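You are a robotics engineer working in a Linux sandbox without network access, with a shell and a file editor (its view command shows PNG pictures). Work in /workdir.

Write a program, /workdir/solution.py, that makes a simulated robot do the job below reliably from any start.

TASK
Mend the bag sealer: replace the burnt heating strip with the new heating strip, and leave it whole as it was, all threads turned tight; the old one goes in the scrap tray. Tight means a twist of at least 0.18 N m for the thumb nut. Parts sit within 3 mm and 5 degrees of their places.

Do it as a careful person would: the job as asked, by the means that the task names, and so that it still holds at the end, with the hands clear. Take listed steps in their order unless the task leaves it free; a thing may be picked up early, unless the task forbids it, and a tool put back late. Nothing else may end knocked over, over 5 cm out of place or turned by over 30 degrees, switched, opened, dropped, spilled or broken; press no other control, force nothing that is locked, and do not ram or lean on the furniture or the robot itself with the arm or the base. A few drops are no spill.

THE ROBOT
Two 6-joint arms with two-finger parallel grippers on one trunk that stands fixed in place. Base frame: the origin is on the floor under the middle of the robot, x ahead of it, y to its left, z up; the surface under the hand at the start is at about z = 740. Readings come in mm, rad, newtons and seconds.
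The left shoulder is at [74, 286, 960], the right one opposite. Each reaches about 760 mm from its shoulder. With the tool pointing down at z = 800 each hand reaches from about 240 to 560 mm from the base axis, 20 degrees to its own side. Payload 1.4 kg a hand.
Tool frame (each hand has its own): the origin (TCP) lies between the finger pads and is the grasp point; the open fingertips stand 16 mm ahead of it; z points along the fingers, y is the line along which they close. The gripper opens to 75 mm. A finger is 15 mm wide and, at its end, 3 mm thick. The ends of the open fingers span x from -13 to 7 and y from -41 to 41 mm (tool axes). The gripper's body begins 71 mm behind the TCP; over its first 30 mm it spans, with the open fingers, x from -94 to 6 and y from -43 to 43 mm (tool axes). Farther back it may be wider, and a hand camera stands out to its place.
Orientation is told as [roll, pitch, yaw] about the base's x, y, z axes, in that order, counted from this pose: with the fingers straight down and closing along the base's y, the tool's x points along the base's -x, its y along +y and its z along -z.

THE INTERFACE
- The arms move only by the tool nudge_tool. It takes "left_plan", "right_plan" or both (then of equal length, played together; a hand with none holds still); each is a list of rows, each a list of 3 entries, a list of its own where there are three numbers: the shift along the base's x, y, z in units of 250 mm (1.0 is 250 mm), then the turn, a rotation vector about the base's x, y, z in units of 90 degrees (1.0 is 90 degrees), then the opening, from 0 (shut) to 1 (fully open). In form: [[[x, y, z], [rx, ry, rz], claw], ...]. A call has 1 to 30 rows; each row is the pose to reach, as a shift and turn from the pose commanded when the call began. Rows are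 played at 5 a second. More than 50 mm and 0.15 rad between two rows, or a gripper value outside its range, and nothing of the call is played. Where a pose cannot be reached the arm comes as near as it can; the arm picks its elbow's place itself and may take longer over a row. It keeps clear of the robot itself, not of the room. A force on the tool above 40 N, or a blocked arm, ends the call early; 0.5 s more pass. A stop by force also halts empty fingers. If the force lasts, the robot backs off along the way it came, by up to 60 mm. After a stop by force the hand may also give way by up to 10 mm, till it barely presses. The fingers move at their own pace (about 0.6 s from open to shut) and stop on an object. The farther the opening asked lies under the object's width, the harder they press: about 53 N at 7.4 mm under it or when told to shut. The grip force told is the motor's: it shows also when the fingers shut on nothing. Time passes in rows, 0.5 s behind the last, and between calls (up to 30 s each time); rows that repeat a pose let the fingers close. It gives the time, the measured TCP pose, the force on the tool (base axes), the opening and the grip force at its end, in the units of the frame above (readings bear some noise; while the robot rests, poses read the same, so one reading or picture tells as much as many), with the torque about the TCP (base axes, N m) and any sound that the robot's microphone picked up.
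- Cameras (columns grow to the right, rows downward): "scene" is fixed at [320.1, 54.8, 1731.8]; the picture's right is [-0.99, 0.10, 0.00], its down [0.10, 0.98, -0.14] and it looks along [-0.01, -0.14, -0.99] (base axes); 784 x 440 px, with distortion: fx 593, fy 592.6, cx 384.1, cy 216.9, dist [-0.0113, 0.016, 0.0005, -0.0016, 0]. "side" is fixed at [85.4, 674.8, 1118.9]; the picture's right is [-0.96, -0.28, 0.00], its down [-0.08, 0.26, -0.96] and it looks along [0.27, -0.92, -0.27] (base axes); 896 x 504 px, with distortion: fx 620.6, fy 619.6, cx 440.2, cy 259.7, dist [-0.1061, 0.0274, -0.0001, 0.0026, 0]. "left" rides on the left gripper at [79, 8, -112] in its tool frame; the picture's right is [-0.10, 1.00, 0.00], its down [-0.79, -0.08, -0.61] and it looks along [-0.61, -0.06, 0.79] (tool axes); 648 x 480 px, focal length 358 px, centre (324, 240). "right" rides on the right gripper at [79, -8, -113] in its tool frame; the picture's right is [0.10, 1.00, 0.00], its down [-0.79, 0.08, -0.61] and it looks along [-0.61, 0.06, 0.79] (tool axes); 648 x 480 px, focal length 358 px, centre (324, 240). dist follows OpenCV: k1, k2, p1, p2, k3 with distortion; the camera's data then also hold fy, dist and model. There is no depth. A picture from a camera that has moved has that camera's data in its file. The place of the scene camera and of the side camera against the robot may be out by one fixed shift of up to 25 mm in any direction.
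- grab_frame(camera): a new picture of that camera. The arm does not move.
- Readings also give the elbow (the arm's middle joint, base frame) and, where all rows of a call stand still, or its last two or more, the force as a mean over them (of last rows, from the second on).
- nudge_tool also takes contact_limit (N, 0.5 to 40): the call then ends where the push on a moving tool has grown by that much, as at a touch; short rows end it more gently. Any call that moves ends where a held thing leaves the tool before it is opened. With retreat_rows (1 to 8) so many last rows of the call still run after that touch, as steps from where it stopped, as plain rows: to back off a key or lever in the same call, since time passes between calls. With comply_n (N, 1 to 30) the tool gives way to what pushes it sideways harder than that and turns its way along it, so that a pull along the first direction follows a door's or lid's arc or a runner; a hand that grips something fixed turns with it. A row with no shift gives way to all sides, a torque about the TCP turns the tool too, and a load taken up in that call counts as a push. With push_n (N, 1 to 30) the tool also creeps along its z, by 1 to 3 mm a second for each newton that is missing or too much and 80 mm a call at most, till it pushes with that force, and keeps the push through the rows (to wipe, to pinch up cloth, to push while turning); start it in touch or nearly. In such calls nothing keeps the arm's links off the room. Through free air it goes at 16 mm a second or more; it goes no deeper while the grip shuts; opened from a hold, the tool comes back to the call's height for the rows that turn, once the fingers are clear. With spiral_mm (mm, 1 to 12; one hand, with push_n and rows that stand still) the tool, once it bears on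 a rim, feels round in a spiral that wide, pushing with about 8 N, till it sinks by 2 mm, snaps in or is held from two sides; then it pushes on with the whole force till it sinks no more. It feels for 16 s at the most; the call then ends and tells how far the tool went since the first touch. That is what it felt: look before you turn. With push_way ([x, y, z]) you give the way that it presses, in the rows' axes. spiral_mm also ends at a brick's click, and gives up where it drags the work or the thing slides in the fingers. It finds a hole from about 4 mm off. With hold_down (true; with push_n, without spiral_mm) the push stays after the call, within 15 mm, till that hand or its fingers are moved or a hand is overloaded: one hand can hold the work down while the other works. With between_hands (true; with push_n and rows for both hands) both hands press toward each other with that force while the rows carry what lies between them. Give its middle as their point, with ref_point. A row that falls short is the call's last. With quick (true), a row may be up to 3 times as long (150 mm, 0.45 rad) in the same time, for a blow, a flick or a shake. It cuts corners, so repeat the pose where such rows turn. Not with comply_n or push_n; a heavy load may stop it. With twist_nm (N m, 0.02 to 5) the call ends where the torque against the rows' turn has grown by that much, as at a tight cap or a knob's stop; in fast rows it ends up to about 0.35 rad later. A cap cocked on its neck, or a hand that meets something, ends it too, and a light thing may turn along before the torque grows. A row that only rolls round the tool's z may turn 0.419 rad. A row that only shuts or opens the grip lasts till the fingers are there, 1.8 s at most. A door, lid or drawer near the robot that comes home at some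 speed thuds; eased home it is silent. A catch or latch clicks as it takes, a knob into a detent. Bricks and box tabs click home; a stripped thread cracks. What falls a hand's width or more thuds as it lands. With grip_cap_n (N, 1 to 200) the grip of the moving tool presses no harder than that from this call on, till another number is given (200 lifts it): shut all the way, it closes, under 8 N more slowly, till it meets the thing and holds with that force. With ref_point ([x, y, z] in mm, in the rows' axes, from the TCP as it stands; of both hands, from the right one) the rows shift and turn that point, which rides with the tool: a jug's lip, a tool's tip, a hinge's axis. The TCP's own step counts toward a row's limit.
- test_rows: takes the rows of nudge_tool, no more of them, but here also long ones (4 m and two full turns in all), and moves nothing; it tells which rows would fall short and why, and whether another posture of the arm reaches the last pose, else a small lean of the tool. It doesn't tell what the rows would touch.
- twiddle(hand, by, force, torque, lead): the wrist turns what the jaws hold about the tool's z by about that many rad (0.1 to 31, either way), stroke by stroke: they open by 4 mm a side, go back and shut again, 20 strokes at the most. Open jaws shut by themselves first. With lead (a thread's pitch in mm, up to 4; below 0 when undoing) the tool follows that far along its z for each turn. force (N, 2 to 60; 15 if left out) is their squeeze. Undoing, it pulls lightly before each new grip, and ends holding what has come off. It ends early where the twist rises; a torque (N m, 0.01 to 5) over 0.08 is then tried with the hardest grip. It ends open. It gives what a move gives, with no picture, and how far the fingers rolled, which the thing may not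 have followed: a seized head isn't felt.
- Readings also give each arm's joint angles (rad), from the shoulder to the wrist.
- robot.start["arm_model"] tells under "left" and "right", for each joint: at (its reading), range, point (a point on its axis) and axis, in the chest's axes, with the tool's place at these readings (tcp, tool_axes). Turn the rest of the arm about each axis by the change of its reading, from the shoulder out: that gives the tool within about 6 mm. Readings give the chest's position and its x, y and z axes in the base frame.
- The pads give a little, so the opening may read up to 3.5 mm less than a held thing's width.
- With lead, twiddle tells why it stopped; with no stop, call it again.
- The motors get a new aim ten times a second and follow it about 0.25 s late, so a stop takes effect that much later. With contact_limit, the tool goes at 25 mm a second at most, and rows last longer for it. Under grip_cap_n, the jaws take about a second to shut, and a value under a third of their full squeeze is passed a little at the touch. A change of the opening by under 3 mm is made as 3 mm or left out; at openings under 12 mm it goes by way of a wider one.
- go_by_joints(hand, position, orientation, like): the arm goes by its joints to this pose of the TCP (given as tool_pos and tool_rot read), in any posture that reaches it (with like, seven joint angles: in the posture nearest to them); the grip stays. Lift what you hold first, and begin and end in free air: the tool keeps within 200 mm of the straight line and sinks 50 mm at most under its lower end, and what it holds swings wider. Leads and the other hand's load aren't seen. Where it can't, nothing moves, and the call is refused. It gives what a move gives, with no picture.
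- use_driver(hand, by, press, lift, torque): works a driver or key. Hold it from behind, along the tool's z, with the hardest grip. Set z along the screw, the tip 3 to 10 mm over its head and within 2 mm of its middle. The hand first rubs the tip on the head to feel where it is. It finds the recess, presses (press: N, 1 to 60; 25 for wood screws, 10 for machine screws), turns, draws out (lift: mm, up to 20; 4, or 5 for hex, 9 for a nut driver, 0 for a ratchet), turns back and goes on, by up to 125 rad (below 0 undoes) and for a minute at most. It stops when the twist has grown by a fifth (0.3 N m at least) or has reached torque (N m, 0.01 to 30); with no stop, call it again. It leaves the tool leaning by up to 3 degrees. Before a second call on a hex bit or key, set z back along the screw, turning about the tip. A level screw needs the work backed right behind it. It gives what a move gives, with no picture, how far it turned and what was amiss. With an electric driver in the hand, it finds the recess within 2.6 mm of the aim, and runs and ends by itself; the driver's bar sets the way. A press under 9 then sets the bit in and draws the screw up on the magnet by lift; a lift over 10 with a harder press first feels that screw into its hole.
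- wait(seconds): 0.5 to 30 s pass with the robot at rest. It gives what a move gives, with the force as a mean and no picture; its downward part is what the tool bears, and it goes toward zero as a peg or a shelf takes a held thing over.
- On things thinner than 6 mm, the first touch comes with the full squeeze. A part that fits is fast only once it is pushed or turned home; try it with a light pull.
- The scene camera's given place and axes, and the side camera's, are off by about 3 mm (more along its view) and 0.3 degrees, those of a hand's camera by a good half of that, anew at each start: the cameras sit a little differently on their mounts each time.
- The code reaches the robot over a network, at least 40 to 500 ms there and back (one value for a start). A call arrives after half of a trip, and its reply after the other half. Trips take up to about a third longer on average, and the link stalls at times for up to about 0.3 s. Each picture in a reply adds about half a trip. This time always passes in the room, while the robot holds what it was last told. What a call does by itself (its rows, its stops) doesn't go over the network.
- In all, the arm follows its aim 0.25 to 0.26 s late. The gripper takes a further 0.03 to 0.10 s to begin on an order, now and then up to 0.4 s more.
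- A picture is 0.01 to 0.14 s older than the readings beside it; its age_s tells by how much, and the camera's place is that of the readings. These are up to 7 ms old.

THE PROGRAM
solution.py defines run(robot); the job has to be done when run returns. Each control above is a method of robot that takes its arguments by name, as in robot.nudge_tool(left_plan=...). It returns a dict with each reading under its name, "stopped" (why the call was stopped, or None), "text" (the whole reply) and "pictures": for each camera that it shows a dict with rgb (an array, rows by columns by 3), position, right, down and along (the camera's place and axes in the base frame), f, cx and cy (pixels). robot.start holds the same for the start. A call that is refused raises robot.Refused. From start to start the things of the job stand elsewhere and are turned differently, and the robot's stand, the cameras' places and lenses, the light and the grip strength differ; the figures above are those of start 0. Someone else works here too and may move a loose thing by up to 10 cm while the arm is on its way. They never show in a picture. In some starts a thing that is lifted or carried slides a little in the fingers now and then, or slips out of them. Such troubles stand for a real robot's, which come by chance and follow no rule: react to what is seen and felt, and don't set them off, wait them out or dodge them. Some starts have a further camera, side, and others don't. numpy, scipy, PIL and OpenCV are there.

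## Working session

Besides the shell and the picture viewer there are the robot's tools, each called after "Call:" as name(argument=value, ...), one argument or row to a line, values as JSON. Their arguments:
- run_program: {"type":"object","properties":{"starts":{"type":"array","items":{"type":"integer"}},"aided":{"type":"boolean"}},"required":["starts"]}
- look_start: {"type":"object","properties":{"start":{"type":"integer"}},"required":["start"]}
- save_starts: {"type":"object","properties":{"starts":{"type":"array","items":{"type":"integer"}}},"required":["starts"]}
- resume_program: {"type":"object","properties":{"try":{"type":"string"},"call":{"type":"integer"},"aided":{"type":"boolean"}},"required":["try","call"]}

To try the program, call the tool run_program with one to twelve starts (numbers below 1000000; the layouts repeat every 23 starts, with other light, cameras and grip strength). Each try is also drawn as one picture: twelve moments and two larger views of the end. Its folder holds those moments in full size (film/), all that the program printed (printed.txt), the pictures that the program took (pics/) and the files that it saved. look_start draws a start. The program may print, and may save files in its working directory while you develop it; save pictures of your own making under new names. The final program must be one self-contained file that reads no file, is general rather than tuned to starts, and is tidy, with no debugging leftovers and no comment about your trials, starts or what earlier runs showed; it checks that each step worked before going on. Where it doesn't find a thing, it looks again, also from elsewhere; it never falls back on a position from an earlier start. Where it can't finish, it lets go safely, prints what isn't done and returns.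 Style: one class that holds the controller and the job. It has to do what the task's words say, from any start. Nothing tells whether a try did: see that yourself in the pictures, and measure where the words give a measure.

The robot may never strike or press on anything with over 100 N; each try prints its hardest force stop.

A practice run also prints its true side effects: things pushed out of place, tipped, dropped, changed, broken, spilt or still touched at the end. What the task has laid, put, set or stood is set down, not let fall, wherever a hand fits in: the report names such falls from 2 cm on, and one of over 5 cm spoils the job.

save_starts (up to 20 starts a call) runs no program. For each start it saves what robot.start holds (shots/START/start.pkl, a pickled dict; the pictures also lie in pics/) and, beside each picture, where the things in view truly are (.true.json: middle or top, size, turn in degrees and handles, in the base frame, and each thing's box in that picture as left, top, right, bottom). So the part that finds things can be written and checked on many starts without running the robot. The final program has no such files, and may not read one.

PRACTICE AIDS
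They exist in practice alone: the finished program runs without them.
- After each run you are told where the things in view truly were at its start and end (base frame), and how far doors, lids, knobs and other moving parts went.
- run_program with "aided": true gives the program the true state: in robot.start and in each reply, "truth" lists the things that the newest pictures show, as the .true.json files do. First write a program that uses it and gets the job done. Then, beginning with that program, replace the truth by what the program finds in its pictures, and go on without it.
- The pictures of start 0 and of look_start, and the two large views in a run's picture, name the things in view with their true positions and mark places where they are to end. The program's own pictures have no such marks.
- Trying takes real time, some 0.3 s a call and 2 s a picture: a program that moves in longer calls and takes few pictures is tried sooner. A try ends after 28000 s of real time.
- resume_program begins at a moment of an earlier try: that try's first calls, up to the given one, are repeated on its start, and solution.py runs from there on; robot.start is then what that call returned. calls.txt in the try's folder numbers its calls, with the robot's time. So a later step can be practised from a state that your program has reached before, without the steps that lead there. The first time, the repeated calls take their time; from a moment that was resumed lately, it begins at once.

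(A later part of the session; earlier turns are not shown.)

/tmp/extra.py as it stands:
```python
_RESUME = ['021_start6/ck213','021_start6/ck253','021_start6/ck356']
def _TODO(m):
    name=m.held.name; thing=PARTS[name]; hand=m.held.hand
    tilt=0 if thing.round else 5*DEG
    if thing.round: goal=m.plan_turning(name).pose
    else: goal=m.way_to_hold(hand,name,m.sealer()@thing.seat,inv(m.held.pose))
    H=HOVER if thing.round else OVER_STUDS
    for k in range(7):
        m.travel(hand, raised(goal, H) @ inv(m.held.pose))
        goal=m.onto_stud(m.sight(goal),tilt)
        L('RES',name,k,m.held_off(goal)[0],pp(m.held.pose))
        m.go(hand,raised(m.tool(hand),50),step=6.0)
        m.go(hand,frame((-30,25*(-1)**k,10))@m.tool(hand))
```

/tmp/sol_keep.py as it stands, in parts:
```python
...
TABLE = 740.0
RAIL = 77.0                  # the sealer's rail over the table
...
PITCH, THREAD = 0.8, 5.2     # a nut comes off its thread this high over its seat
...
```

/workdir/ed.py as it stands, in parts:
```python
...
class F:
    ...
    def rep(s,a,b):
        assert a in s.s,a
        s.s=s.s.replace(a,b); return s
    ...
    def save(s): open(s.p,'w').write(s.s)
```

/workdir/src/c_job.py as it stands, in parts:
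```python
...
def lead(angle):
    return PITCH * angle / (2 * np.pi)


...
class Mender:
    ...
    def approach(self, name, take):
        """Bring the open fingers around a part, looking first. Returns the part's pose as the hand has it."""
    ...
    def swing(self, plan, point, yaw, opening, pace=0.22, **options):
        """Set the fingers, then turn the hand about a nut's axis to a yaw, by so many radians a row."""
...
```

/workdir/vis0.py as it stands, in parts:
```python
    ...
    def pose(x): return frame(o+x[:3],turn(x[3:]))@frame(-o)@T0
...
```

```bash
cd /workdir && sed -n 461,904p src/c_job.py
```

```text
    def survey(self):
        """Find the things, and learn how the cameras and the arms are off."""
        for hand in SIDE:
            self.play(hand, between(self.tool(hand), HOME[hand]) + [HOME[hand]], 75)
            self.find_mount(hand)
        seen = self.look_over()
        self.belief[12:] = *seen[:2, 3], yaw_of(seen)
        for end in NUTS:
            self.see_sealer(self.look_at(end, 70, 0, 30), 32)
            self.see_sealer(self.look_at(end, 45, 35), 32)
        self.shift += self.sealer()[:3, 3] - self.look_over()[:3, 3]
        self.find_things()
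        self.surveyed = True

    # ------------------------------------------------------------ planning

    def hover(self, name, pose):
        """How high a part has to be over that pose to be carried freely."""
        return OVER_STUDS if pose[2, 3] > TABLE + RAIL and not PARTS[name].round else HOVER

    def room_at_part(self, hand, name, pose, grip, opening):
        """The room that a hand has around a part and above it, the table apart."""
        blocks = self.blocks(PARTS if pose[2, 3] > TABLE + RAIL else [name], name == self.stray)[1:]
        room = self.room(hand, pose @ grip, opening, blocks)
        return room if room < 0 else min(room, self.room(hand, raised(pose @ grip, self.hover(name, pose)), opening, blocks))

    def way_to_hold(self, hand, name, pose, grip, margin=1.5):
        """Of the equal turns of a part at that pose, a roomy one in which the hand can hold it with that grip, or None."""
        ways, best = [pose @ flat((0, 0, 0), np.pi * k) for k in (0, 1)], None
        if PARTS[name].round:
            yaw = np.arctan2(pose[1, 3] - 300 * SIDE[hand], pose[0, 3] - 60)
            ways = [flat(pose[:3, 3], yaw + k * DEG) for k in (0, 25, -25, 50, -50, 75, -75)]
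        for way in ways:
            room = self.room_at_part(hand, name, way, grip, PARTS[name].opening)
            if room > margin:
                best, margin = way, room
                if room > 12:
                    break
        return best

    def holds(self, name, poses, grips):
        """Each (hand, grip, pose) by which a part can be held at one of the poses."""
        first = self.tries // 2 % len(grips)
        for grip in grips[first:] + grips[:first]:
            for hand in ("right", "left"):
                way = next((way for way in (self.way_to_hold(hand, name, pose, grip) for pose in poses) if way is not None), None)
                if way is not None:
                    yield SimpleNamespace(hand=hand, grip=grip, pose=way)

    def free_spots(self, name, near):
        """Places on the table or in the spares tray where a part can lie with room around it, the nearest first."""
        thing = PARTS[name]
        tops = [top_view(view, TABLE, (390, -65), (240, 540), 5) for view in self.overviews]
        places = tops[0][0]
        bare = np.any([(maps["table"] + maps["green"] > 0.5) & seen for _, maps, seen in tops], axis=0) & (places[..., 0] < 565)
        clear = cv2.distanceTransform(cv2.morphologyEx(bare.astype(np.uint8), cv2.MORPH_CLOSE, np.ones((3, 3), np.uint8)), cv2.DIST_L2, 3) * 5
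        yaws = [0] if thing.round else yaw_of(self.sealer()) + np.arange(-90, 90, 15) * DEG
        points = places[::3, ::3][clear[::3, ::3] > 20] + thing.depth * UP
        poses = np.repeat([flat((0, 0, 0), yaw) for yaw in yaws], len(points), axis=0)
        poses[:, :3, 3] = np.tile(points, (len(yaws), 1))
        balls = np.tile(thing.balls, (len(poses), 1, 1))
        balls[..., :3] = thing.balls[:, :3] @ poses[:, :3, :3].transpose(0, 2, 1) + poses[:, None, :3, 3]
        cells = (balls[..., 1::-1] - places[0, 0, 1::-1]) / 5
        taken = {other: pose for other, pose in self.reserved.items() if other in self.fitted} | self.lying
        barred = [(self.sealer(), (-460, -50, -RAIL), (-150, 50, 0)), (self.lying["scrap"], (-160, -55, -4), (160, 55, 12))] + [
            (pose, PARTS[other].hull[0] - 10, PARTS[other].hull[-1] + 10) for other, pose in taken.items() if other in PARTS and other != name]
        free = np.minimum(gap(balls, self.blocks([name])[1:] + barred + BODY), sample(clear, cells).min(1) - thing.half[1])
        cost = np.linalg.norm(poses[:, :2, 3] - near[:2, 3], axis=1) - 5 * np.minimum(free, 35) - 60 * abs(poses[:, :3, 0] @ near[:3, 0])
        return (raised(poses[i], self.floor_at(poses[i, :3, 3]) - TABLE) for i in np.argsort(cost) if free[i] > 12)

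    def way_to_park(self, name, takes, then=None):
        """A free spot and the one of the ways to take the part that can put it there.

        then: ways to hold it, one of which must be able to take it from that spot.
        """
        def within_reach(spot, hold):
            return all(self.way_to_hold(hold.hand, name, frame(shift) @ spot, hold.grip) is not None
                       for shift in box((-6, 6), (-6, 6), (0,)))

        for margin, take in product((9, 1.5), takes):
            start = raised(take.pose @ take.grip, self.hover(name, take.pose))
            held = SimpleNamespace(name=name, pose=inv(take.grip))
            for spot in self.free_spots(name, take.pose):
                way = self.way_to_hold(take.hand, name, spot, take.grip, margin)
                if (way is not None and self.room(take.hand, raised(way @ take.grip, 60), 32, self.blocks()) > 20
                        and any(within_reach(spot, hold) for hold in then or [take])
                        and self.route(take.hand, start, raised(way @ take.grip, HOVER), 24, held)):
                    return take, way
        raise Setback(f"no place to put the {PARTS[name].title} down")

    def ways_to_goal(self, name):
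        """The ways to hold a part where it is to end: the burnt strip in the scrap tray, the others on the sealer."""
        if name in NUTS:
            return [self.plan_turning(name)]
        if name == "old":
            spots = [self.lying["scrap"] @ flat((x, y, 9), yaw * DEG)
                     for x, y, yaw in ((0, 0, 0), (0, 20, 0), (0, -20, 0), (0, 0, 10), (0, 0, -10), (20, 20, 0), (20, -20, 0), (-20, 20, 0), (-20, -20, 0))]
            return list(self.holds(name, spots, PARTS[name].grips[:5]))
        return list(self.holds(name, [self.sealer() @ PARTS[name].seat], PARTS[name].grips[:3]))

    def way_to_take(self, name, ends):
        """The first of the given ways to hold a part that can take it from where it is, and its pose then; or None."""
        ways = ((end, self.way_to_hold(end.hand, name, self.place_of(name), end.grip)) for end in ends)
        return next(((end, way) for end, way in ways if way is not None), None)

    def way_to_move(self, name, then):
        return self.way_to_park(name, self.holds(name, [self.place_of(name)], PARTS[name].grips), then)

    def reserve_spots(self):
        """Keep spots for the cover and, if it has to change hands, the burnt strip: few places suit them."""
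        self.reserved = {}
        for name in ("old", "cover"):
            if name in self.fitted and (name == "cover" or not self.way_to_take(name, self.ways_to_goal(name))):
                with suppress(Setback):
                    self.reserved[name] = self.way_to_move(name, self.ways_to_goal(name))[1]

    def plan_turning(self, name):
        """The hand, the grip and the range of yaws with which a nut is best turned on its stud."""
        seat, blocks, best = self.sealer() @ PARTS[name].seat, self.blocks(PARTS), None
        for hand in SIDE:
            ahead = np.arctan2(seat[1, 3] - 300 * SIDE[hand], seat[0, 3] - 60)
            for rank, grip in enumerate(NUT_GRIPS):
                def fits(yaw, heights):
                    return all(self.room(hand, raised(flat(seat[:3, 3], yaw) @ grip, height), 37, blocks) > 6 for height in heights)

                if not fits(ahead, (0, HOVER + THREAD)):
                    continue
                low, high = (ahead + side * 5 * DEG * next(k for k in range(17) if k == 16 or not fits(ahead + side * (k + 1) * 5 * DEG, (2, 10 + 5 * side)))
                             for side in (-1, 1))
                score = min(high - low, 2.4) - 0.1 * rank - 0.05 * np.hypot(*(seat[:2, 3] - (60, 300 * SIDE[hand]))) / 100
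                if high - low > 0.6 and (not best or score > best.score):
                    spare = max(0, high - low - 2.4) / 2
                    best = SimpleNamespace(hand=hand, grip=grip, low=low + spare, high=high - spare, score=score,
                                           pose=flat(seat[:3, 3], ahead))
        if not best:
            raise Setback(f"no hand can turn the {PARTS[name].title}")
        return best

    # ------------------------------------------------------------ taking and putting

    def opening_for(self, name, hand, pose, grip):
        """The widest opening that has room around a part. On the sealer it is one that can't take hold of the rail."""
        thing = PARTS[name]
        widest = thing.opening if is_tilted(pose @ grip) else 32 if name in self.fitted and not thing.round else 75
        rooms = {wide: self.room_at_part(hand, name, pose, grip, wide) for wide in thing.opening + np.array([12, 6, 0]) if wide <= widest}
        return next(wide for wide, room in rooms.items() if room > min(5, rooms[thing.opening]) - 0.5)

    def approach(self, name, take):
        """Bring the open fingers around a part, looking first. Returns the part's pose as the hand has it."""
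        thing, hand, pose = PARTS[name], take.hand, take.pose
        for _ in range(3):
            opening = self.opening_for(name, hand, pose, take.grip)
            self.travel(hand, raised(pose @ take.grip, HOVER), opening)
            view = self.look(hand)
            if name in self.fitted:
                seen = raised(self.see_sealer(view) @ thing.seat, self.fitted[name])
            else:
                del self.lying[name]
                seen = self.see_part(view, name, pose)
            turned = 0 if thing.round else wrap(2 * (yaw_of(seen) - yaw_of(pose))) / 2
            slope = 0 if thing.round or abs(seen[2, 0]) < 2.5 * DEG else np.arcsin(seen[2, 0])
            before, pose = pose, sloped(seen[:3, 3], yaw_of(pose) + turned, slope)
            if name not in self.fitted:
                self.lying[name] = pose
            if np.linalg.norm(at(pose @ take.grip, TIP) - at(before @ take.grip, TIP)) < 7 and abs(turned) < 4 * DEG:
                break
        if not thing.round:
            tip = at(pose @ take.grip, TIP)
            pose = raised(pose, at(inv(pose), tip)[2] - at(inv(seen), tip)[2])
        self.settle(hand, raised(pose @ take.grip, thing.depth + 5), 1.8, opening)
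        if self.lower(hand, pose @ take.grip) > 3:
            raise Setback(f"the fingers don't get around the {thing.title}")
        return pose

    def grasp(self, name, hand, pose):
        """Shut the fingers on a part that lies between them at that pose.

        A tilted hand stands on its lower finger, and has to sink as they shut.
        """
        if is_tilted(self.aim(hand)):
            for _ in range(4):
                self.play(hand, [raised(self.aim(hand), -1)] * 2, self.opening[hand] - 3, True)
        self.set_fingers(hand, 0)
        if not -5 < self.state[f"{hand}_grip_width"] - 2 * PARTS[name].half[1] < 2.5:
            raise Setback(f"the fingers missed the {PARTS[name].title}")
        self.hold(name, hand, pose)

    def hold(self, name, hand, pose):
        """Note that the shut fingers hold a part that was at that pose, and have drawn it to their middle."""
        held = inv(self.tool(hand)) @ pose
        if not PARTS[name].round:
            held = frame((0, 0, 0), turn([0, 0, wrap(np.pi - yaw_of(held))])) @ held
        held[1, 3] -= at(held, at(inv(held), TIP) * (0 if PARTS[name].round else (1, 0, 1)))[1]
        self.held = SimpleNamespace(name=name, hand=hand, pose=held, grasped=held)
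        self.stray = None if name == self.stray else self.stray

    def lift(self):
        """Lift the held part clear of where it lay."""
        hand, name = self.held.hand, self.held.name
        self.lying[name] = self.place_of(name)
        self.fitted.pop(name, None)
        self.rise(hand, self.hover(name, self.lying[name]), 4.0)
        del self.lying[name]

    def put(self, pose, tray=None):
        """Set the held part down at a pose; in a tray, only if that is still there."""
        hand, name = self.held.hand, self.held.name
        self.travel(hand, raised(pose @ inv(self.held.pose), HOVER))
        if tray and self.tray_moved(tray):
            raise Setback(f"the {tray} tray has moved")
        self.see_held(self.look(hand))
        goal = pose @ inv(self.held.pose)
        self.go(hand, raised(goal, 14), step=12.0)
        if self.lower(hand, raised(goal, -1)) > (7 if PARTS[name].round else 13) + 2 * self.tries:
            raise Setback(f"something is under the {PARTS[name].title}")
        self.lying[name] = pose
        self.let_go(hand, PARTS[name].opening)

    def let_go(self, hand, opening):
        """Ease the hand, open it and raise it."""
        self.held = None
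        self.play(hand, [self.tool(hand)] * 2, None, True)
        self.set_fingers(hand, opening)
        self.rise(hand, HOVER, 10.0)

    def fetch(self, name, ends):
        """Take a part in one of the given ways to hold it at its goal; if need be, by way of a free spot.

        Returns that way.
        """
        if ends and not self.way_to_take(name, ends):
            self.park(name, ends)
        if not self.way_to_take(name, ends):
            raise Setback(f"no hand can bring the {PARTS[name].title} to its place")
        end, way = self.way_to_take(name, ends)
        self.grasp(name, end.hand, self.approach(name, SimpleNamespace(hand=end.hand, grip=end.grip, pose=way)))
        self.lift()
        return end

    def park(self, name, then):
        """Move a part to a free spot from which one of those ways to hold it can take it."""
        take, spot = self.way_to_move(name, then)
        self.grasp(name, take.hand, self.approach(name, take))
        self.lift()
        self.put(spot)

    # ------------------------------------------------------------ nuts

    def swing(self, plan, point, yaw, opening, pace=0.22, **options):
        """Set the fingers, then turn the hand about a nut's axis to a yaw, by so many radians a row."""
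        middle = (plan.low + plan.high) / 2
        now = middle + wrap(yaw_of(self.aim(plan.hand) @ inv(plan.grip)) - middle)
        yaws = np.linspace(now, yaw, int(abs(yaw - now) / pace) + 2)[1:]
        poses = [self.aim(plan.hand)] + [flat(point, each) @ plan.grip for each in [*yaws, yaw]]
        stopped = self.play(plan.hand, poses, opening, opening < 26, quick=pace > 0.14, **options)
        if opening < 26 and self.state[f"{plan.hand}_grip_width"] < 21:
            raise Setback("the fingers missed the nut")
        return stopped

    def comes_off(self, name, hand, pose):
        """Pull lightly at the gripped nut at that pose, and tell whether it has left its stud; it is then held."""
        before, aim = self.tool(hand), self.aim(hand)
        for pull, rise in ((10, 2.5), (18, 9)):
            self.go(hand, raised(aim, pull), step=2.5, touching=True)
            if -self.off(hand, before)[2] < rise:
                self.go(hand, aim, step=4.0, touching=True)
                return False
        self.hold(name, hand, self.tool(hand) @ inv(before) @ pose)
        del self.fitted[name]
        return True

    def unscrew(self, name):
        """Turn a nut off its stud and put it on the table."""
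        plan = self.plan_turning(name)
        hand, thing = plan.hand, PARTS[name]
        self.reserve_spots()
        _, spot = self.way_to_park(name, [plan])
        point = self.approach(name, plan)[:3, 3]
        for _ in range(60):
            self.swing(plan, point, plan.low, thing.opening)
            rise = min(lead(plan.high - plan.low), THREAD - self.fitted[name])
            self.fitted[name] += rise
            point = point + rise * UP
            self.swing(plan, point, plan.high, 17)
            if self.fitted[name] > THREAD - 0.4 and self.comes_off(name, hand, flat(point, plan.high)):
                self.go(hand, raised(plan.pose @ plan.grip, HOVER + THREAD))
                return self.put(spot)
        raise Setback(f"the {thing.title} doesn't come off")

    def start_nut(self, name, plan):
        """Set the held nut on its stud and give it a first turn. Returns the middle of its seat."""
        self.travel(plan.hand, raised(plan.pose, HOVER) @ inv(self.held.pose))
        goal = self.onto_stud(self.sight(plan.pose), 0)
        seat = goal[:3, 3] - self.held_off(goal)[0] * (1, 1, 0)
        self.swing(SimpleNamespace(**{**vars(plan), "grip": inv(self.held.pose)}), seat - 2 * UP, plan.low, 0, 0.09)
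        self.held, self.fitted[name] = None, THREAD
        return seat

    def moment(self, hand):
        return self.state[f"{hand}_moment"][2]

    def takes_twist(self, plan, point, twist):
        """Turn the nut on in small steps, and tell whether the reading of its twist comes up to that much."""
        self.swing(plan, point, plan.high, PARTS["front"].opening)
        for yaw in np.arange(plan.high, plan.low, -4 * DEG)[1:16]:
            self.swing(plan, point, yaw, 17)
            L('   step', self.moment(plan.hand), step_to(self.tool(plan.hand), self.aim(plan.hand))[5] / DEG, self.state[f"{plan.hand}_finger_force"])
            if self.moment(plan.hand) > twist:
                return True
        return False

    def screw_on(self, name):
        """Put a nut back and turn it tight."""
        plan, thing = self.plan_turning(name), PARTS[name]
        if name in self.fitted:
            seat = self.approach(name, plan)[:3, 3] - self.fitted[name] * UP
        else:
            self.fetch(name, [plan])
            seat = self.start_nut(name, plan)
        idle, twist = [], TIGHT
        for stroke in range(80):
            self.swing(plan, seat + self.fitted[name] * UP, plan.high, thing.opening)
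            self.fitted[name] = max(0.0, self.fitted[name] - lead(plan.high - plan.low))
            point = seat + self.fitted[name] * UP
            stopped = self.swing(plan, point - (0 if stroke else 5) * UP, plan.low, 17, twist_nm=0.2)
            if stroke == 1 and self.comes_off(name, plan.hand, flat(point, plan.low)):
                raise Setback(f"the thread doesn't take the {thing.title}")
            L('   stroke', self.fitted[name], stopped, self.moment(plan.hand), step_to(self.tool(plan.hand), self.aim(plan.hand))[5] / DEG, self.state[f"{plan.hand}_finger_force"])
            friction = max(0.0, np.median(idle)) if len(idle) > 2 else 0.05
            if not stopped and self.moment(plan.hand) < friction + 0.2:
                idle.append(self.moment(plan.hand))
            elif self.takes_twist(plan, point, friction + twist):
                self.let_go(plan.hand, thing.opening)
                self.tight.add(name)
                return
            elif not self.fitted[name]:
                twist = max(0.24, twist - 0.04)
        raise Setback(f"the {thing.title} doesn't get tight")

    # ------------------------------------------------------------ onto the studs

    def sight(self, goal):
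        """Look at the held part and the sealer together. Returns the goal on the sealer as the hand has it."""
        thing, view = PARTS[self.held.name], self.look(self.held.hand)
        if not self.see_held(view):
            raise Setback(f"the {thing.title} sits askew in the fingers")
        seat = self.see_sealer(view) @ thing.seat
        yaw = yaw_of(goal) + (0 if thing.round else wrap(2 * (yaw_of(seat) - yaw_of(goal))) / 2)
        return level(seat @ flat((0, 0, 0), yaw - yaw_of(seat)), thing.hole)

    def held_off(self, goal):
        """From the held part to a goal: the shift of its near hole, and the turn."""
        pose, hole = self.tool(self.held.hand) @ self.held.pose, PARTS[self.held.name].hole
        return at(goal, hole) - at(pose, hole), wrap(yaw_of(goal) - yaw_of(pose))

    def over(self, goal, height, tilt=0.0, yaw=0.0):
        """The held part's pose with its near hole that high over a goal, and its far end lifted and turned."""
        return raised(goal, height) @ hinged(PARTS[self.held.name].hole, tilt, yaw)

    def carry(self, poses, **options):
        """Take the held part through poses."""
        hand, poses = self.held.hand, [pose @ inv(self.held.pose) for pose in poses]
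        return self.play(hand, between(self.aim(hand), poses[0], 3.0) + poses[1:] + poses[-1:], **options)

    def onto_stud(self, goal, tilt):
        """Bring the held part's near hole down over its stud. Returns the goal, seen anew.

        The aim is corrected on the way down, as the joints' friction then stays the same. A part that
        bears on the stud sticks there, so after a miss it is lifted and aimed a little aside.
        """
        thing = PARTS[self.held.name]
        look = (lambda pose: pose) if thing.round else self.sight
        for attempt in range(18):
            aside = frame(0.75 * np.sqrt(max(0, attempt - 1)) * turn([0, 0, 2.4 * attempt])[:, 0])
            for height in (13, 9, 6, 3)[bool(attempt):]:
                self.carry([aside @ self.over(goal, thing.catch + height, tilt)])
                goal = look(goal) if height == 9 else goal
            L('   above', attempt, self.held_off(aside @ goal)[0])
            if np.linalg.norm(self.held_off(aside @ goal)[0][:2]) < 1.3 or attempt % 3 == 2:
                self.carry([aside @ self.over(goal, thing.catch - 7, tilt)], touching=True)
                L('   peck', self.held_off(goal)[0])
                if -self.held_off(goal)[0][2] < thing.catch - 1:
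                    self.carry([self.over(goal, thing.catch - SINK, tilt)], touching=True)
                    goal = look(goal)
                    off = self.held_off(goal)[0]
                    L('   down', off)
                    if -off[2] < thing.catch - (2.5 if thing.round else 5.5) and np.linalg.norm(off[:2]) < 4:
                        return goal
            self.carry([self.over(goal, thing.catch + 18, tilt)], touching=True)
        raise Setback(f"the {thing.title} doesn't go onto its stud")

    def onto_studs(self, goal):
        """Set the held bar on the studs: the near hole first, then, once it is in line, the far one.

        Returns the goal, seen anew.
        """
        tilt, height, trim = 5 * DEG, PARTS[self.held.name].catch - SINK, 0.0
        goal = self.onto_stud(self.sight(goal), tilt)
        for _ in range(6):
            astray = self.held_off(goal)[1]
            L('   astray', astray / DEG, trim / DEG)
            if abs(astray) < 0.2 * DEG:
                break
            trim += 0.8 * astray
            self.carry([self.over(goal, height, tilt, trim)], touching=True)
            goal = self.sight(goal)
        self.carry([self.over(goal, height, each, trim) for each in np.linspace(tilt, 0.5 * DEG, 6)]
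                   + [self.over(goal, height, (0.5 - 2.5 * k) * DEG, (2 - k) * DEG * np.sin(3 * np.pi * k)) for k in np.linspace(0, 1, 19)[1:]],
                   touching=True)
        self.carry([self.over(goal, -3, -0.5 * DEG)], touching=True)
        return self.sight(goal)

    def is_seated(self, seat, pose):
        """Whether both holes of a bar at that pose are down on the studs."""
        holes = box((-STUD_X, STUD_X), (0,), (0,))
        off = at(inv(seat) @ pose, holes) - holes
        L('   seated', *off)
        return abs(off[:, :2]).max() < 4 and off[:, 2].max() < 5

    def check_seat(self, name, pose):
        """From its far end, see that a bar lies flat at that pose; if it doesn't, note where it is."""
        thing = PARTS[name]
        view = self.look_at("front" if pose[:3, 0] @ self.sealer()[:3, 0] > 0 else "rear")
        seat = self.see_sealer(view) @ thing.seat
        seat = seat @ flat((0, 0, 0), np.pi * (seat[:3, 0] @ pose[:3, 0] < 0))
        found = max((locate(view, thing.model, seat @ hinged(thing.hole, tilt, 0), (1, 1, 1, 0.5, 2, 3), thing.hole, 2, 4)
                     for tilt in (0, thing.catch / 2 / STUD_X)), key=lambda found: found.share)
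        if found.share < 0.55 or not self.is_seated(seat, found.pose):
            del self.fitted[name]
            self.lying[name], self.stray = found.pose, name
            raise Setback(f"the {thing.title} isn't down on both studs")

    def install(self, name):
        """Put a bar onto the studs."""
        end = self.fetch(name, self.ways_to_goal(name))
        for _ in range(3):
            self.travel(end.hand, raised(end.pose, OVER_STUDS) @ inv(self.held.pose))
            goal = self.onto_studs(end.pose)
            if self.is_seated(goal, self.tool(end.hand) @ self.held.pose):
                self.fitted[name] = 0.0
                self.let_go(end.hand, PARTS[name].opening)
                return self.check_seat(name, goal)
            self.rise(end.hand, OVER_STUDS, 4.0)
        raise Setback(f"the {PARTS[name].title} doesn't go down on both studs")
```

View /workdir/start0/pics/000_scene.png

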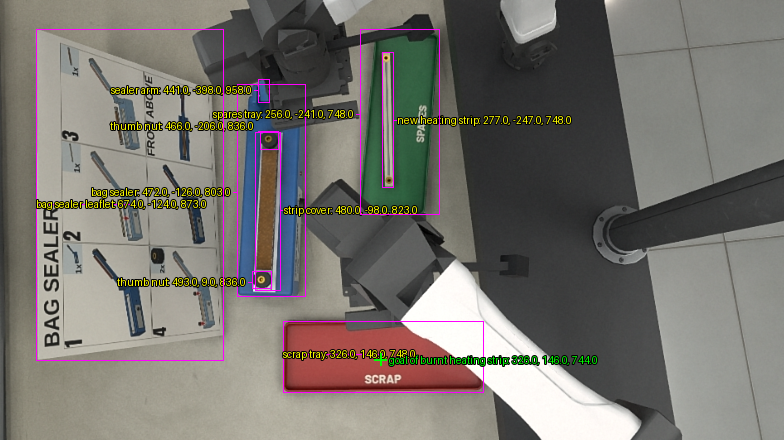

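```bash
cd /workdir; cat lg.sh sb.sh res.sh ed.py; ls runs | tail -30
```

```text
#!/bin/bash
# lg.sh run pattern-from nlines [filter]
awk -v s="$2" '{n=$2; sub("#","",n); if (n+0>=s+0) print}' runs/$1/log.txt | grep -vE "${4:-NOTHING}" | sed -E 's/ +/ /g; s/sd \[.*//; s/\.0([],])/\1/g' | cut -c1-${W:-190} | head -$3
#!/bin/bash
# sb.sh run pattern before after : log lines round the first setback that matches
n=$(grep -n "SETBACK.*$2" runs/$1/log.txt | head -${5:-1} | tail -1 | cut -d: -f1)
sed -n "$((n>$3?n-$3:1)),$((n+$4))p" runs/$1/log.txt | grep -vE "${X:-NOTHING}" | sed -E 's/ +/ /g; s/sd \[.*//; s/\.0([],])/\1/g; s/nudge //; s/.contact_limit.: 15/cl/; s/ \[.stops so far: [0-9]+.\]//' | cut -c1-${W:-175}
#!/bin/bash
# res.sh "'015_start4/ck149', ..." 'python body using m'   -> builds solution.py for resume_program
cd /workdir
{ echo "_RESUME = [$1]"; echo "def _TODO(m):"; echo "$2" | sed 's/^/    /'; } > /tmp/extra.py
./build.sh /tmp/extra.py
"""tiny edit helpers (dev only)"""
class F:
    def __init__(s,p): s.p='/workdir/src/'+p; s.s=open(s.p).read()
    def rep(s,a,b):
        assert a in s.s,a
        s.s=s.s.replace(a,b); return s
    def cut(s,a,b,new):
        i=s.s.index(a); j=s.s.index(b,i) if b else len(s.s)
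        s.s=s.s[:i]+new+s.s[j:]; return s
    def save(s): open(s.p,'w').write(s.s)
028_start26
028_start27
028_start28
028_start29
028_start30
028_start31
028_start32
029_start29
030_start29
031_start32
032_start33
032_start34
032_start35
032_start36
032_start37
032_start38
032_start39
032_start40
032_start41
032_start42
032_start43
032_start44
033_start45
033_start46
033_start47
033_start48
033_start49
033_start50
033_start51
033_start55
```

```bash
cd /workdir && grep -nE "SETBACK|DROP|STRAY|CHECKPOINT" runs/033_start47/log.txt | cut -c1-220 | head -40; W=200 ./sb.sh 033_start47 "missed the nut" 8 2
```

```text
24:  38.1 #23 CHECKPOINT survey 23
72: 175.6 #62 DROP front row 7 [488.8  58.2 874.5] [  0.3  -0.4 -15.7]
75: 179.4 #64 !! SETBACK unscrew DROPPED the front
88: 186.0 #70 CHECKPOINT regroup 70
89: 186.0 #70 CHECKPOINT regroup 70
105: 208.4 #77 !! SETBACK unscrew the fingers missed the nut
129: 252.2 #107 CHECKPOINT regroup 107
130: 252.2 #107 CHECKPOINT regroup 107
148: 276.4 #116 !! SETBACK unscrew the fingers missed the nut
172: 320.1 #146 CHECKPOINT regroup 146
173: 320.1 #146 CHECKPOINT regroup 146
190: 342.0 #154 !! SETBACK unscrew the fingers missed the nut
214: 385.1 #184 CHECKPOINT regroup 184
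215: 385.1 #184 CHECKPOINT regroup 184
234: 409.2 #194 !! SETBACK unscrew the fingers missed the nut
258: 452.8 #224 CHECKPOINT regroup 224
259: 452.8 #224 CHECKPOINT regroup 224
289: 492.8 #242 CHECKPOINT put 242
290: 492.8 #242 CHECKPOINT unscrew 242
344: 637.5 #286 DROP rear row 17 [ 300.  -290.   839.3] [ 0.   0.  77.4]
347: 643.6 #288 !! SETBACK put DROPPED the rear
362: 650.0 #294    STRAY rear [ 305.3 -291.2  754. ] [-0. -0.  0.] truth [('new heating strip', [283.0, -43.0, 748.0], 107.0, 0), ('strip cover', [474.0, -45.0, 823.0], -98.0, 0), ('thumb nut', [513.0, 147.0, 747.0], -32
363: 650.0 #294 CHECKPOINT regroup 294
364: 650.0 #294 CHECKPOINT regroup 294
378: 666.5 #300 CHECKPOINT lift 300
389: 676.6 #307 CHECKPOINT put 307
401: 690.9 #313 DROP cover row 5 [468.5 -49.1 852.5] [ 0.  -0.  81.9]
404: 694.3 #315 !! SETBACK lift DROPPED the cover
422: 700.9 #321    STRAY cover [471.5 -46.8 836.9] [-0.  -0.  82.4] truth [('new heating strip', [283.0, -43.0, 748.0], 107.0, 0), ('strip cover', [473.0, -46.0, 823.0], -98.0, 0), ('thumb nut', [513.0, 147.0, 747.0], -3
423: 700.9 #321 CHECKPOINT regroup 321
424: 700.9 #321 CHECKPOINT regroup 321
439: 726.7 #330 CHECKPOINT lift 330
452: 742.3 #339 CHECKPOINT put 339
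464: 761.7 #347 CHECKPOINT lift 347
475: 775.4 #355 CHECKPOINT put 355
487: 789.9 #362 CHECKPOINT lift 362
547: 838.8 #390 CHECKPOINT install 390
559: 854.9 #397 CHECKPOINT lift 397
635: 907.4 #430 CHECKPOINT install 430
649: 921.3 #437 CHECKPOINT lift 437
 186.0 #70 > approach front
 198.3 #71 l n16 d[ 253.2 -345.8 -111. ] r[ -1.1 -15.4 -51.8] -> [490.3, 58, 883.5] F[0.5, -1.3, 0.7] M[-0.02, 0, 0.03] w49.2 0N 
 198.3 #72 locate 19 sealer_model span 8 share 0.94 chg [-0.37 1.09 -0.42 -0.33 0.1 0.13] 
 200.2 #73 l n2 d[-2.1 -0.8 -6.5] r[ 0.3 0.1 -0.3] -> [486.7, 57.5, 873.6] F[1.2, -0.1, -0.5] M[-0.02, 0.02, 0] w49.2 0N 
 202.1 #74 l n6 d[ 0.8 -0.2 -17.4] r[ 0.1 -0.4 -0.1] {cl} -> [488.2, 57.1, 860] F[0.2, -0.1, 0] M[0.02, 0.02, 0] w49.2 0N 
 203.3 #75 l n2 d[ 0. -0. -2.] r[-0. 0. -0.] {cl} -> [487, 57.3, 857.2] F[1, -1.1, 0.7] M[0, -0.02, 0.01] w49.2 0N 
 205.7 #76 l n8 d[3.5 1.2 1.8] r[ 1.7 -0.2 -68.8] {'quick': True} -> [491.6, 57.6, 858.3] F[-2.4, 1.2, -0.2] M[0, -0.03, 0.01] w37.2 0N 
 208.4 #77 l n13 d[-3.6 -4.6 -0.2] r[ -3.9 0.8 137.6] {'quick': True} -> [502.3, 52.9, 863.2] F[0.3, 1.2, -0.8] M[-0.05, -0.06, -0.04] w16.8 0N ['stopped in row 9 (left hand): the held thing left the 
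 208.4 #77 !! SETBACK unscrew the fingers missed the nut
 208.4 #77 > regroup
 208.4 #77 > regroup
```

```bash
cd /workdir && for s in 46 48 49 50 55; do echo == $s; grep -nE "SETBACK|DROP |STRAY|CHECKPOINT regroup" runs/033_start$s/log.txt | cut -c1-150 | head -12; done
```

```text
== 46
200: 433.6 #157 DROP old row 5 [439.1 -20.7 892.5] [ 0.3  0.2 52.5]
203: 437.8 #159 !! SETBACK put DROPPED the old
225: 441.0 #163    STRAY old [ 610.1 -313.7  749. ] [-0.  -0.  85.6] truth [('new heating strip', [277.0, -247.0, 748.0], -95.0, 0), ('strip cover', [
226: 441.0 #163 CHECKPOINT regroup 163
227: 441.0 #163 CHECKPOINT regroup 163
234: 482.1 #165 !! SETBACK approach the right arm was stopped on its way
257: 494.4 #172    STRAY old [418.9  -7.8 758.4] [ 0.2 -4.6 81.6] truth [('new heating strip', [277.0, -247.0, 748.0], -95.0, 0), ('strip cover', [376
270: 546.7 #196 CHECKPOINT regroup 196
271: 546.7 #196 CHECKPOINT regroup 196
281: 559.3 #200 !! SETBACK approach the burnt strip isn't where it was
305: 569.9 #206    STRAY old [418.7  -9.4 758.3] [ 0.2 -4.6 81.6] truth [('new heating strip', [277.0, -247.0, 748.0], -95.0, 0), ('strip cover', [376
318: 622.7 #230 CHECKPOINT regroup 230
== 48
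193: 369.7 #150 DROP old row 0 [445.2 -46.4 893.6] [ -0.8   0.6 -88.4]
196: 372.3 #152 !! SETBACK put DROPPED the old
217: 376.4 #156    STRAY old [453.9 -52.6 824.1] [ 0.   0.  92.2] truth [('new heating strip', [237.0, -75.0, 748.0], -92.0, 0), ('strip cover', [341.
218: 376.4 #156 CHECKPOINT regroup 156
219: 376.4 #156 CHECKPOINT regroup 156
297: 473.5 #202 DROP new row 0 [455.6 -53.2 871.7] [-0.  -5.  91.8]
300: 475.5 #204 !! SETBACK onto_stud DROPPED the new
327: 482.0 #210    STRAY new [453.4 -77.8 824.2] [-0. -0. 92.] truth [('new heating strip', [449.0, -51.0, 821.0], -88.0, 0), ('strip cover', [341.0, 
328: 482.0 #210 CHECKPOINT regroup 210
329: 482.0 #210 CHECKPOINT regroup 210
343: 516.9 #218 !! SETBACK park the fingers missed the new strip
394: 576.8 #233    STRAY new [451.6 -28.8 824.1] [ 0.   0.  91.9] truth [('new heating strip', [449.0, -51.0, 821.0], -88.0, 0), ('strip cover', [341.
== 49
175: 375.3 #140 !! SETBACK put the strip cover slipped out of the fingers
200: 455.4 #168 !! SETBACK find_things the strip cover isn't to be seen
225: 541.0 #196 !! SETBACK find_things the strip cover isn't to be seen
250: 623.0 #224 !! SETBACK find_things the strip cover isn't to be seen
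275: 703.9 #252 !! SETBACK find_things the strip cover isn't to be seen
300: 783.4 #280 !! SETBACK find_things the strip cover isn't to be seen
325: 864.6 #308 !! SETBACK find_things the strip cover isn't to be seen
350: 944.0 #336 !! SETBACK find_things the strip cover isn't to be seen
== 50
137: 314.3 #113 DROP rear row 10 [359.1 -62.1 893.4] [ -0.    0.1 102.2]
140: 318.4 #115 !! SETBACK put DROPPED the rear
153: 322.3 #119    STRAY rear [372.4 -69.  754. ] [-0.  0.  0.] truth [('new heating strip', [243.0, -80.0, 748.0], 88.0, 0), ('strip cover', [449.0, 
154: 322.3 #119 CHECKPOINT regroup 119
155: 322.3 #119 CHECKPOINT regroup 119
223: 401.3 #159 DROP old row 17 [344. 264. 781.] [ 0.  0. -2.]
226: 406.9 #161 !! SETBACK put DROPPED the old
247: 411.9 #167    STRAY old [346.2 257.8 753. ] [  0.    0.  178.8] truth [('new heating strip', [243.0, -80.0, 748.0], 88.0, 0), ('strip cover', [52
248: 411.9 #167 CHECKPOINT regroup 167
249: 411.9 #167 CHECKPOINT regroup 167
320: 482.9 #208 DROP new row 0 [448.6 -23.1 862.7] [-0.  -5.  82.2]
323: 485.8 #210 !! SETBACK onto_stud DROPPED the new
== 55
107: 208.1 #86 DROP front row 2 [424.7  16.8 882.3] [  0.3   0.3 -56.6]
110: 210.8 #88 !! SETBACK put DROPPED the front
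149: 256.2 #118 !! SETBACK find_things the front nut isn't to be seen
185: 298.5 #146 !! SETBACK find_things the front nut isn't to be seen
224: 341.1 #174 !! SETBACK find_things the front nut isn't to be seen
260: 383.4 #202 !! SETBACK find_things the front nut isn't to be seen
295: 425.8 #230 !! SETBACK find_things the front nut isn't to be seen
332: 467.5 #258 !! SETBACK find_things the front nut isn't to be seen
370: 510.1 #286 !! SETBACK find_things the front nut isn't to be seen
```

```bash
cd /workdir && cp -r src src_bak4 && python - <<'E'
from ed import F
f=F('c_job.py')
f.rep("32 if name in self.fitted and not thing.round else 75","32 if pose[2, 3] > TABLE + RAIL and not thing.round else 75")
f.rep('''        point = self.approach(name, plan)[:3, 3]
        for _ in range(60):
''','''        point = self.approach(name, plan)[:3, 3]
        if self.fitted[name] == THREAD:    # it has fallen back, and jams unless the thread takes it first
            self.swing(plan, point, plan.high, thing.opening)
            self.swing(plan, point, plan.low, 17)
            self.fitted[name] -= lead(plan.high - plan.low)
        for _ in range(60):
''')
f.save()
E
./res.sh "'033_start47/ck70'" "m.unscrew('front')"; W=200 ./lg.sh 033_start47 224 40 locate
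```

```text
 452.8 #224 CHECKPOINT regroup 224
 452.8 #224 CHECKPOINT regroup 224
 452.8 #224 > unscrew front
 452.8 #224 > plan_turning front
 452.8 #224 plan left lean 15.0 -98.12 39.39
 452.8 #224 > way_to_park cover
 452.8 #224 spot right [315. 145. 751.] [ 0. 0. 171.5] cpu 1.34
 452.8 #224 > way_to_park front
 452.8 #224 spot left [510. 145. 754.] [ 0. 0. -19.] cpu 0.37
 452.8 #224 > approach front
 459.9 #225 nudge r n14 d[-156.1 -426. 39.3] r[ -8.8 18.9 -47.5] -> [244.6, -341.4, 986.9] F[0.5, 0.1, 0.8] M[-0.02, 0.01, -0.02] w75.0 0N 
 461.5 #226 nudge l n3 d[-0. -0. 0.] r[-0. -0. 0.] -> [233.7, 402, 988.2] F[0.2, -0.4, 0.8] M[0.02, 0.02, -0.02] w48.9 0N 
 465.7 #227 nudge l n16 d[ 253.1 -344.1 -107.4] r[ -1. -16.1 -52.1] -> [487.3, 58.9, 884.5] F[0.9, -1.1, 0.8] M[0, 0.02, 0.02] w48.9 0N 
 467.7 #229 nudge l n2 d[-2.4 -0.3 -7.4] r[-0.1 0.4 0.1] -> [483.9, 59.5, 874.3] F[1.4, -1, -0.2] M[0.03, 0.01, 0.05] w48.9 0N 
 469.6 #230 nudge l n6 d[ 0.5 -0.4 -17.7] r[-0.3 -0.2 0.2] {'contact_limit': 15} -> [486, 59.4, 858] F[2.5, -1.4, -0.6] M[0.03, 0, 0.04] w48.9 0N 
 472.2 #231 nudge l n8 d[ 3.6 1.3 -0.2] r[ 1.7 -0.2 -68.8] {'quick': True} -> [489.2, 59.8, 858.2] F[1.9, -1.6, 0.7] M[0.05, -0.02, 0] w36.9 0N 
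 475.8 #232 nudge l n13 d[-3.8 -5. -0.1] r[ -3.4 0.4 137.3] {'quick': True} -> [485, 54.9, 858.1] F[-0.3, 0.6, 0.5] M[0.02, 0, 0.01] w23.7 52N 
 477.6 #233 nudge l n5 d[-0. 0. 10.] r[-0. 0. 0.] -> [484.4, 54.5, 865.7] F[0, 0.8, -0.1] M[-0.03, -0.01, -0.02] w23.7 52N 
 479.3 #234 nudge l n5 d[-0. 0. 8.] r[-0. 0. -0.] -> [483.4, 55.3, 872.3] F[-0.2, 0, -0.6] M[-0.01, -0.02, 0.03] w23.7 52N 
 482.3 #235 nudge l n11 d[1.3 3.2 9.8] r[ 1.7 -0.2 -68.6] -> [484, 57.5, 882.1] F[-2.7, 1.1, -1.3] M[-0.01, -0.01, 0.01] w23.7 52N 
 482.3 #235 > put
 485.0 #236 nudge l n9 d[ 25. 85.5 -92.3] r[-0.5 0.1 10.3] -> [511.6, 143.1, 794.6] F[0.5, -0.2, -0.3] M[-0.01, -0.02, -0.02] w23.7 52N 
 485.0 #237 held [-0.9 -0.1 8.4] [-179.3 -14.1 179.5]
 486.9 #238 nudge l n3 d[ -1. 0.1 -16. ] r[ 0.6 1.1 -0.1] -> [509.2, 143.8, 777.8] F[-1.1, -0.2, 0.2] M[0.01, 0.02, -0.01] w23.7 52N 
 488.7 #239 nudge l n5 d[ 0.8 -0.3 -14.5] r[ 0.1 -0.1 -0.1] {'contact_limit': 15} -> [510.9, 143.2, 763.8] F[0.9, 0.2, 0.4] M[0.02, 0.01, 0] w23.7 52N 
 489.9 #240 nudge l n2 d[0.2 0. 0.2] r[-0.1 0.1 0.1] -> [510.9, 143.2, 763.7] F[-0.5, -0.3, 0.1] M[0, 0.03, 0] w23.7 52N 
 491.2 #241 nudge l n3 d[-0. -0. 0.] r[-0. -0. -0.] -> [511.4, 143, 764.1] F[0.7, 1.1, 0.2] M[0.01, 0.04, -0.01] w36.9 0N 
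 492.8 #242 nudge l n4 d[ 0.4 -0.2 28.2] r[-0. -0.2 0. ] -> [509.4, 143.7, 786.4] F[-0.6, -0.7, -1.1] M[-0.02, -0.03, 0] w36.9 0N 
 492.8 #242 CHECKPOINT put 242
 492.8 #242 CHECKPOINT unscrew 242
 492.8 #242 > unscrew rear
 492.8 #242 > plan_turning rear
 492.8 #242 plan right lean 0.0 -29.68 100.32
 492.8 #242 > way_to_park cover
 492.8 #242 spot right [330. 145. 751.] [0. 0. 6.6] cpu 1.36
 492.8 #242 > way_to_park rear
 492.8 #242 spot right [ 300. -290. 754.] [ 0. 0. 77.4] cpu 0.76
 492.8 #242 > approach rear
 499.3 #243 nudge l n14 d[-275.8 259.2 201.7] r[ 0.4 14.1 42. ] -> [234.7, 401.6, 989.9] F[0.3, -0.1, 0.5] M[-0.01, 0.01, 0.01] w36.9 0N 
 500.8 #244 nudge r n3 d[-0. 0. 0.] r[-0. -0. -0.] -> [244.4, -341.4, 987.2] F[-0.7, 0.8, 0] M[-0.02, -0.01, -0.01] w48.9 0N 
```

Call:
resume_program(
  try="033_start47",
  call=70,
)

```text
start 47: the program ran to its end; ended at 228 s after 19 calls; force stops 0; side effects: none; picture: runs/034_start47/film.png
truly, at the start (base frame, mm): bag sealer middle [468.0, -73.0, 803.0], turned -99.0 degrees; new heating strip middle [283.0, -43.0, 748.0], turned 107.0 degrees; strip cover middle [476.0, -46.0, 823.0], turned -99.0 degrees; thumb nut middle [493.0, 60.0, 836.0], turned -99.0 degrees; thumb nut middle [460.0, -153.0, 836.0], turned -99.0 degrees; scrap tray top [383.0, 282.0, 744.0], turned -174.0 degrees; sealer arm middle [431.0, -345.0, 958.0], turned to 140.0 degrees (shut 0.0, open 140.0); spares tray middle [295.0, -78.0, 748.0], turned -86.0 degrees; scrap tray middle [383.0, 282.0, 748.0], turned -174.0 degrees; bag sealer leaflet middle [723.0, -102.0, 873.0], turned -79.0 degrees
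truly, at the end (base frame, mm): bag sealer middle [468.0, -73.0, 803.0], turned -98.0 degrees; new heating strip middle [283.0, -43.0, 748.0], turned 107.0 degrees; strip cover middle [476.0, -46.0, 823.0], turned -98.0 degrees; thumb nut middle [380.0, 73.0, 747.0], turned 158.0 degrees; thumb nut middle [460.0, -153.0, 836.0], turned -98.0 degrees; burnt heating strip middle [476.0, -46.0, 821.0], turned -98.0 degrees; scrap tray top [383.0, 282.0, 744.0], turned -174.0 degrees; spares tray middle [295.0, -78.0, 748.0], turned -86.0 degrees; sealer arm middle [432.0, -345.0, 958.0], turned to 140.0 degrees (shut 0.0, open 140.0); scrap tray middle [383.0, 282.0, 748.0], turned -174.0 degrees; bag sealer leaflet middle [723.0, -102.0, 873.0], turned -79.0 degrees
truly, parts that move: sealer arm turns from 0 (shut) to 140 (open) degrees: 140 at the start, 140 to 140 on the way, 140 at the end
resume 033_start47/ck70.pkl 11.7
cpu 4
```

```bash
cd /workdir && W=210 ./lg.sh 034_start47 0 40 "locate|spot|way_to"; sed -n '105p' runs/033_start47/log.txt | cut -c1-300;  sed -n '104p' runs/033_start47/log.txt | cut -c100-400
```

```text
 187.1 #70 > unscrew front
 187.1 #70 > plan_turning front
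 187.1 #70 plan left lean 15.0 -98.1 39.41
 187.1 #70 > approach front
 193.7 #71 nudge l n16 d[ 253.2 -345.8 -111. ] r[ -1.1 -15.4 -51.8] -> [488.7, 58.5, 880.9] F[0.9, 0.2, -0.6] M[0, 0.01, 0.03] w49.2 0N 
 195.6 #73 nudge l n2 d[-0.4 -0.8 -3.8] r[ 0.2 -0.2 -0.2] -> [488.2, 58.3, 876.9] F[-0.3, -0.3, 0.8] M[0.02, 0, -0.01] w49.2 0N 
 197.5 #74 nudge l n6 d[ 0.1 -0.3 -18.9] r[ 0.3 -0.2 -0.1] {'contact_limit': 15} -> [489, 57.3, 862.3] F[-0.2, 0.4, 0] M[-0.01, 0, 0.01] w49.2 0N 
 198.9 #75 nudge l n3 d[ 0. -0. -4.2] r[-0. 0. -0.] {'contact_limit': 15} -> [489.2, 57.4, 858.6] F[-0.1, 0.6, -0.4] M[-0.02, -0.01, -0.01] w49.2 0N 
 201.4 #76 nudge l n8 d[-0.2 -3.7 4. ] r[-1.7 0.2 68.6] {'quick': True} -> [489.2, 52.9, 860.7] F[-1.1, 0.8, 0.1] M[0.01, 0, -0.02] w37.2 0N 
 205.0 #77 nudge l n13 d[ 3.3 5.3 -1.2] r[ 3.2 0. -137.1] {'quick': True} -> [492.4, 58, 859.5] F[-1.3, 0.3, 0.3] M[0.01, -0.09, 0.01] w24.0 58N 
 206.6 #78 nudge l n3 d[0. 0. 0.] r[0. 0. 0.] {'quick': True} -> [491.7, 58, 859.4] F[-1.6, 0.4, 0.3] M[-0.01, 0, 0] w36.9 0N 
 210.2 #79 nudge l n13 d[-3.6 -4.5 -0.3] r[ -3.7 0.4 137. ] {'quick': True} -> [489.9, 54.9, 860.1] F[3.6, -0.7, 1.6] M[0.05, 0.01, 0] w24.0 58N 
 212.0 #80 nudge l n5 d[-0.1 0. 10. ] r[-0. -0. 0.] -> [487.5, 54.5, 865.9] F[-0.3, 1.1, -0.1] M[-0.04, 0, -0.01] w24.0 58N 
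 213.7 #81 nudge l n5 d[-0. 0. 8.] r[ 0. -0. 0.] -> [488.2, 54.4, 874] F[0.2, 0.3, -0.7] M[0, 0.01, -0.02] w24.0 58N 
 216.7 #82 nudge l n11 d[ 1.3 3.1 10.1] r[ 1.7 -0.2 -68.6] -> [489.6, 56.6, 884.2] F[-0.4, -0.4, 0.3] M[0.02, -0.01, 0.01] w24.0 59N 
 216.7 #82 > put
 219.8 #83 nudge l n11 d[-111.3 10.9 -92. ] r[ 0. -0.1 -32.1] -> [378.9, 68.3, 796.3] F[0.2, 1.2, -0.2] M[0.02, 0, -0.02] w24.0 58N 
 219.8 #84 held [ 0.2 -0.1 9.6] [-179.8 -14.9 179.8]
 221.7 #85 nudge l n3 d[ -1. 0.2 -16.4] r[ 0.5 -0.1 0.1] -> [378.1, 68.4, 779.7] F[-0.2, -0.7, -0.4] M[-0.01, -0.01, 0.01] w24.0 58N 
 223.5 #86 nudge l n5 d[ -0. 0. -14.9] r[ 0.2 -0. 0.2] {'contact_limit': 15} -> [378.2, 68.3, 765.7] F[-1, 0, 0.9] M[-0.01, -0.02, 0] w24.0 58N 
 224.6 #87 nudge l n2 d[ 0.3 -0.2 0.7] r[-0.2 -0.1 -0.2] -> [378.1, 67.8, 765.8] F[-0.4, 0.6, 1.9] M[-0.03, -0.01, -0.02] w24.0 58N 
 226.2 #88 nudge l n3 d[-0. -0. 0.] r[-0. -0. 0.] -> [378.4, 67.8, 765.5] F[0.3, 0.8, 0.5] M[0.05, 0.02, -0.03] w36.9 0N 
 227.8 #89 nudge l n4 d[ 0.1 -0.4 27.8] r[-0.1 -0.1 0. ] -> [377.1, 68.5, 787.7] F[-0.6, -0.1, 0.1] M[0.01, -0.01, 0] w36.9 0N 
 227.8 #89 CHECKPOINT put 89
 227.8 #89 CHECKPOINT unscrew 89
 208.4 #77 !! SETBACK unscrew the fingers missed the nut
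3.2] F[0.3, 1.2, -0.8] M[-0.05, -0.06, -0.04] w16.8 0N ['stopped in row 9 (left hand): the held thing left the tool; the commanded pose is now the measured one']
```

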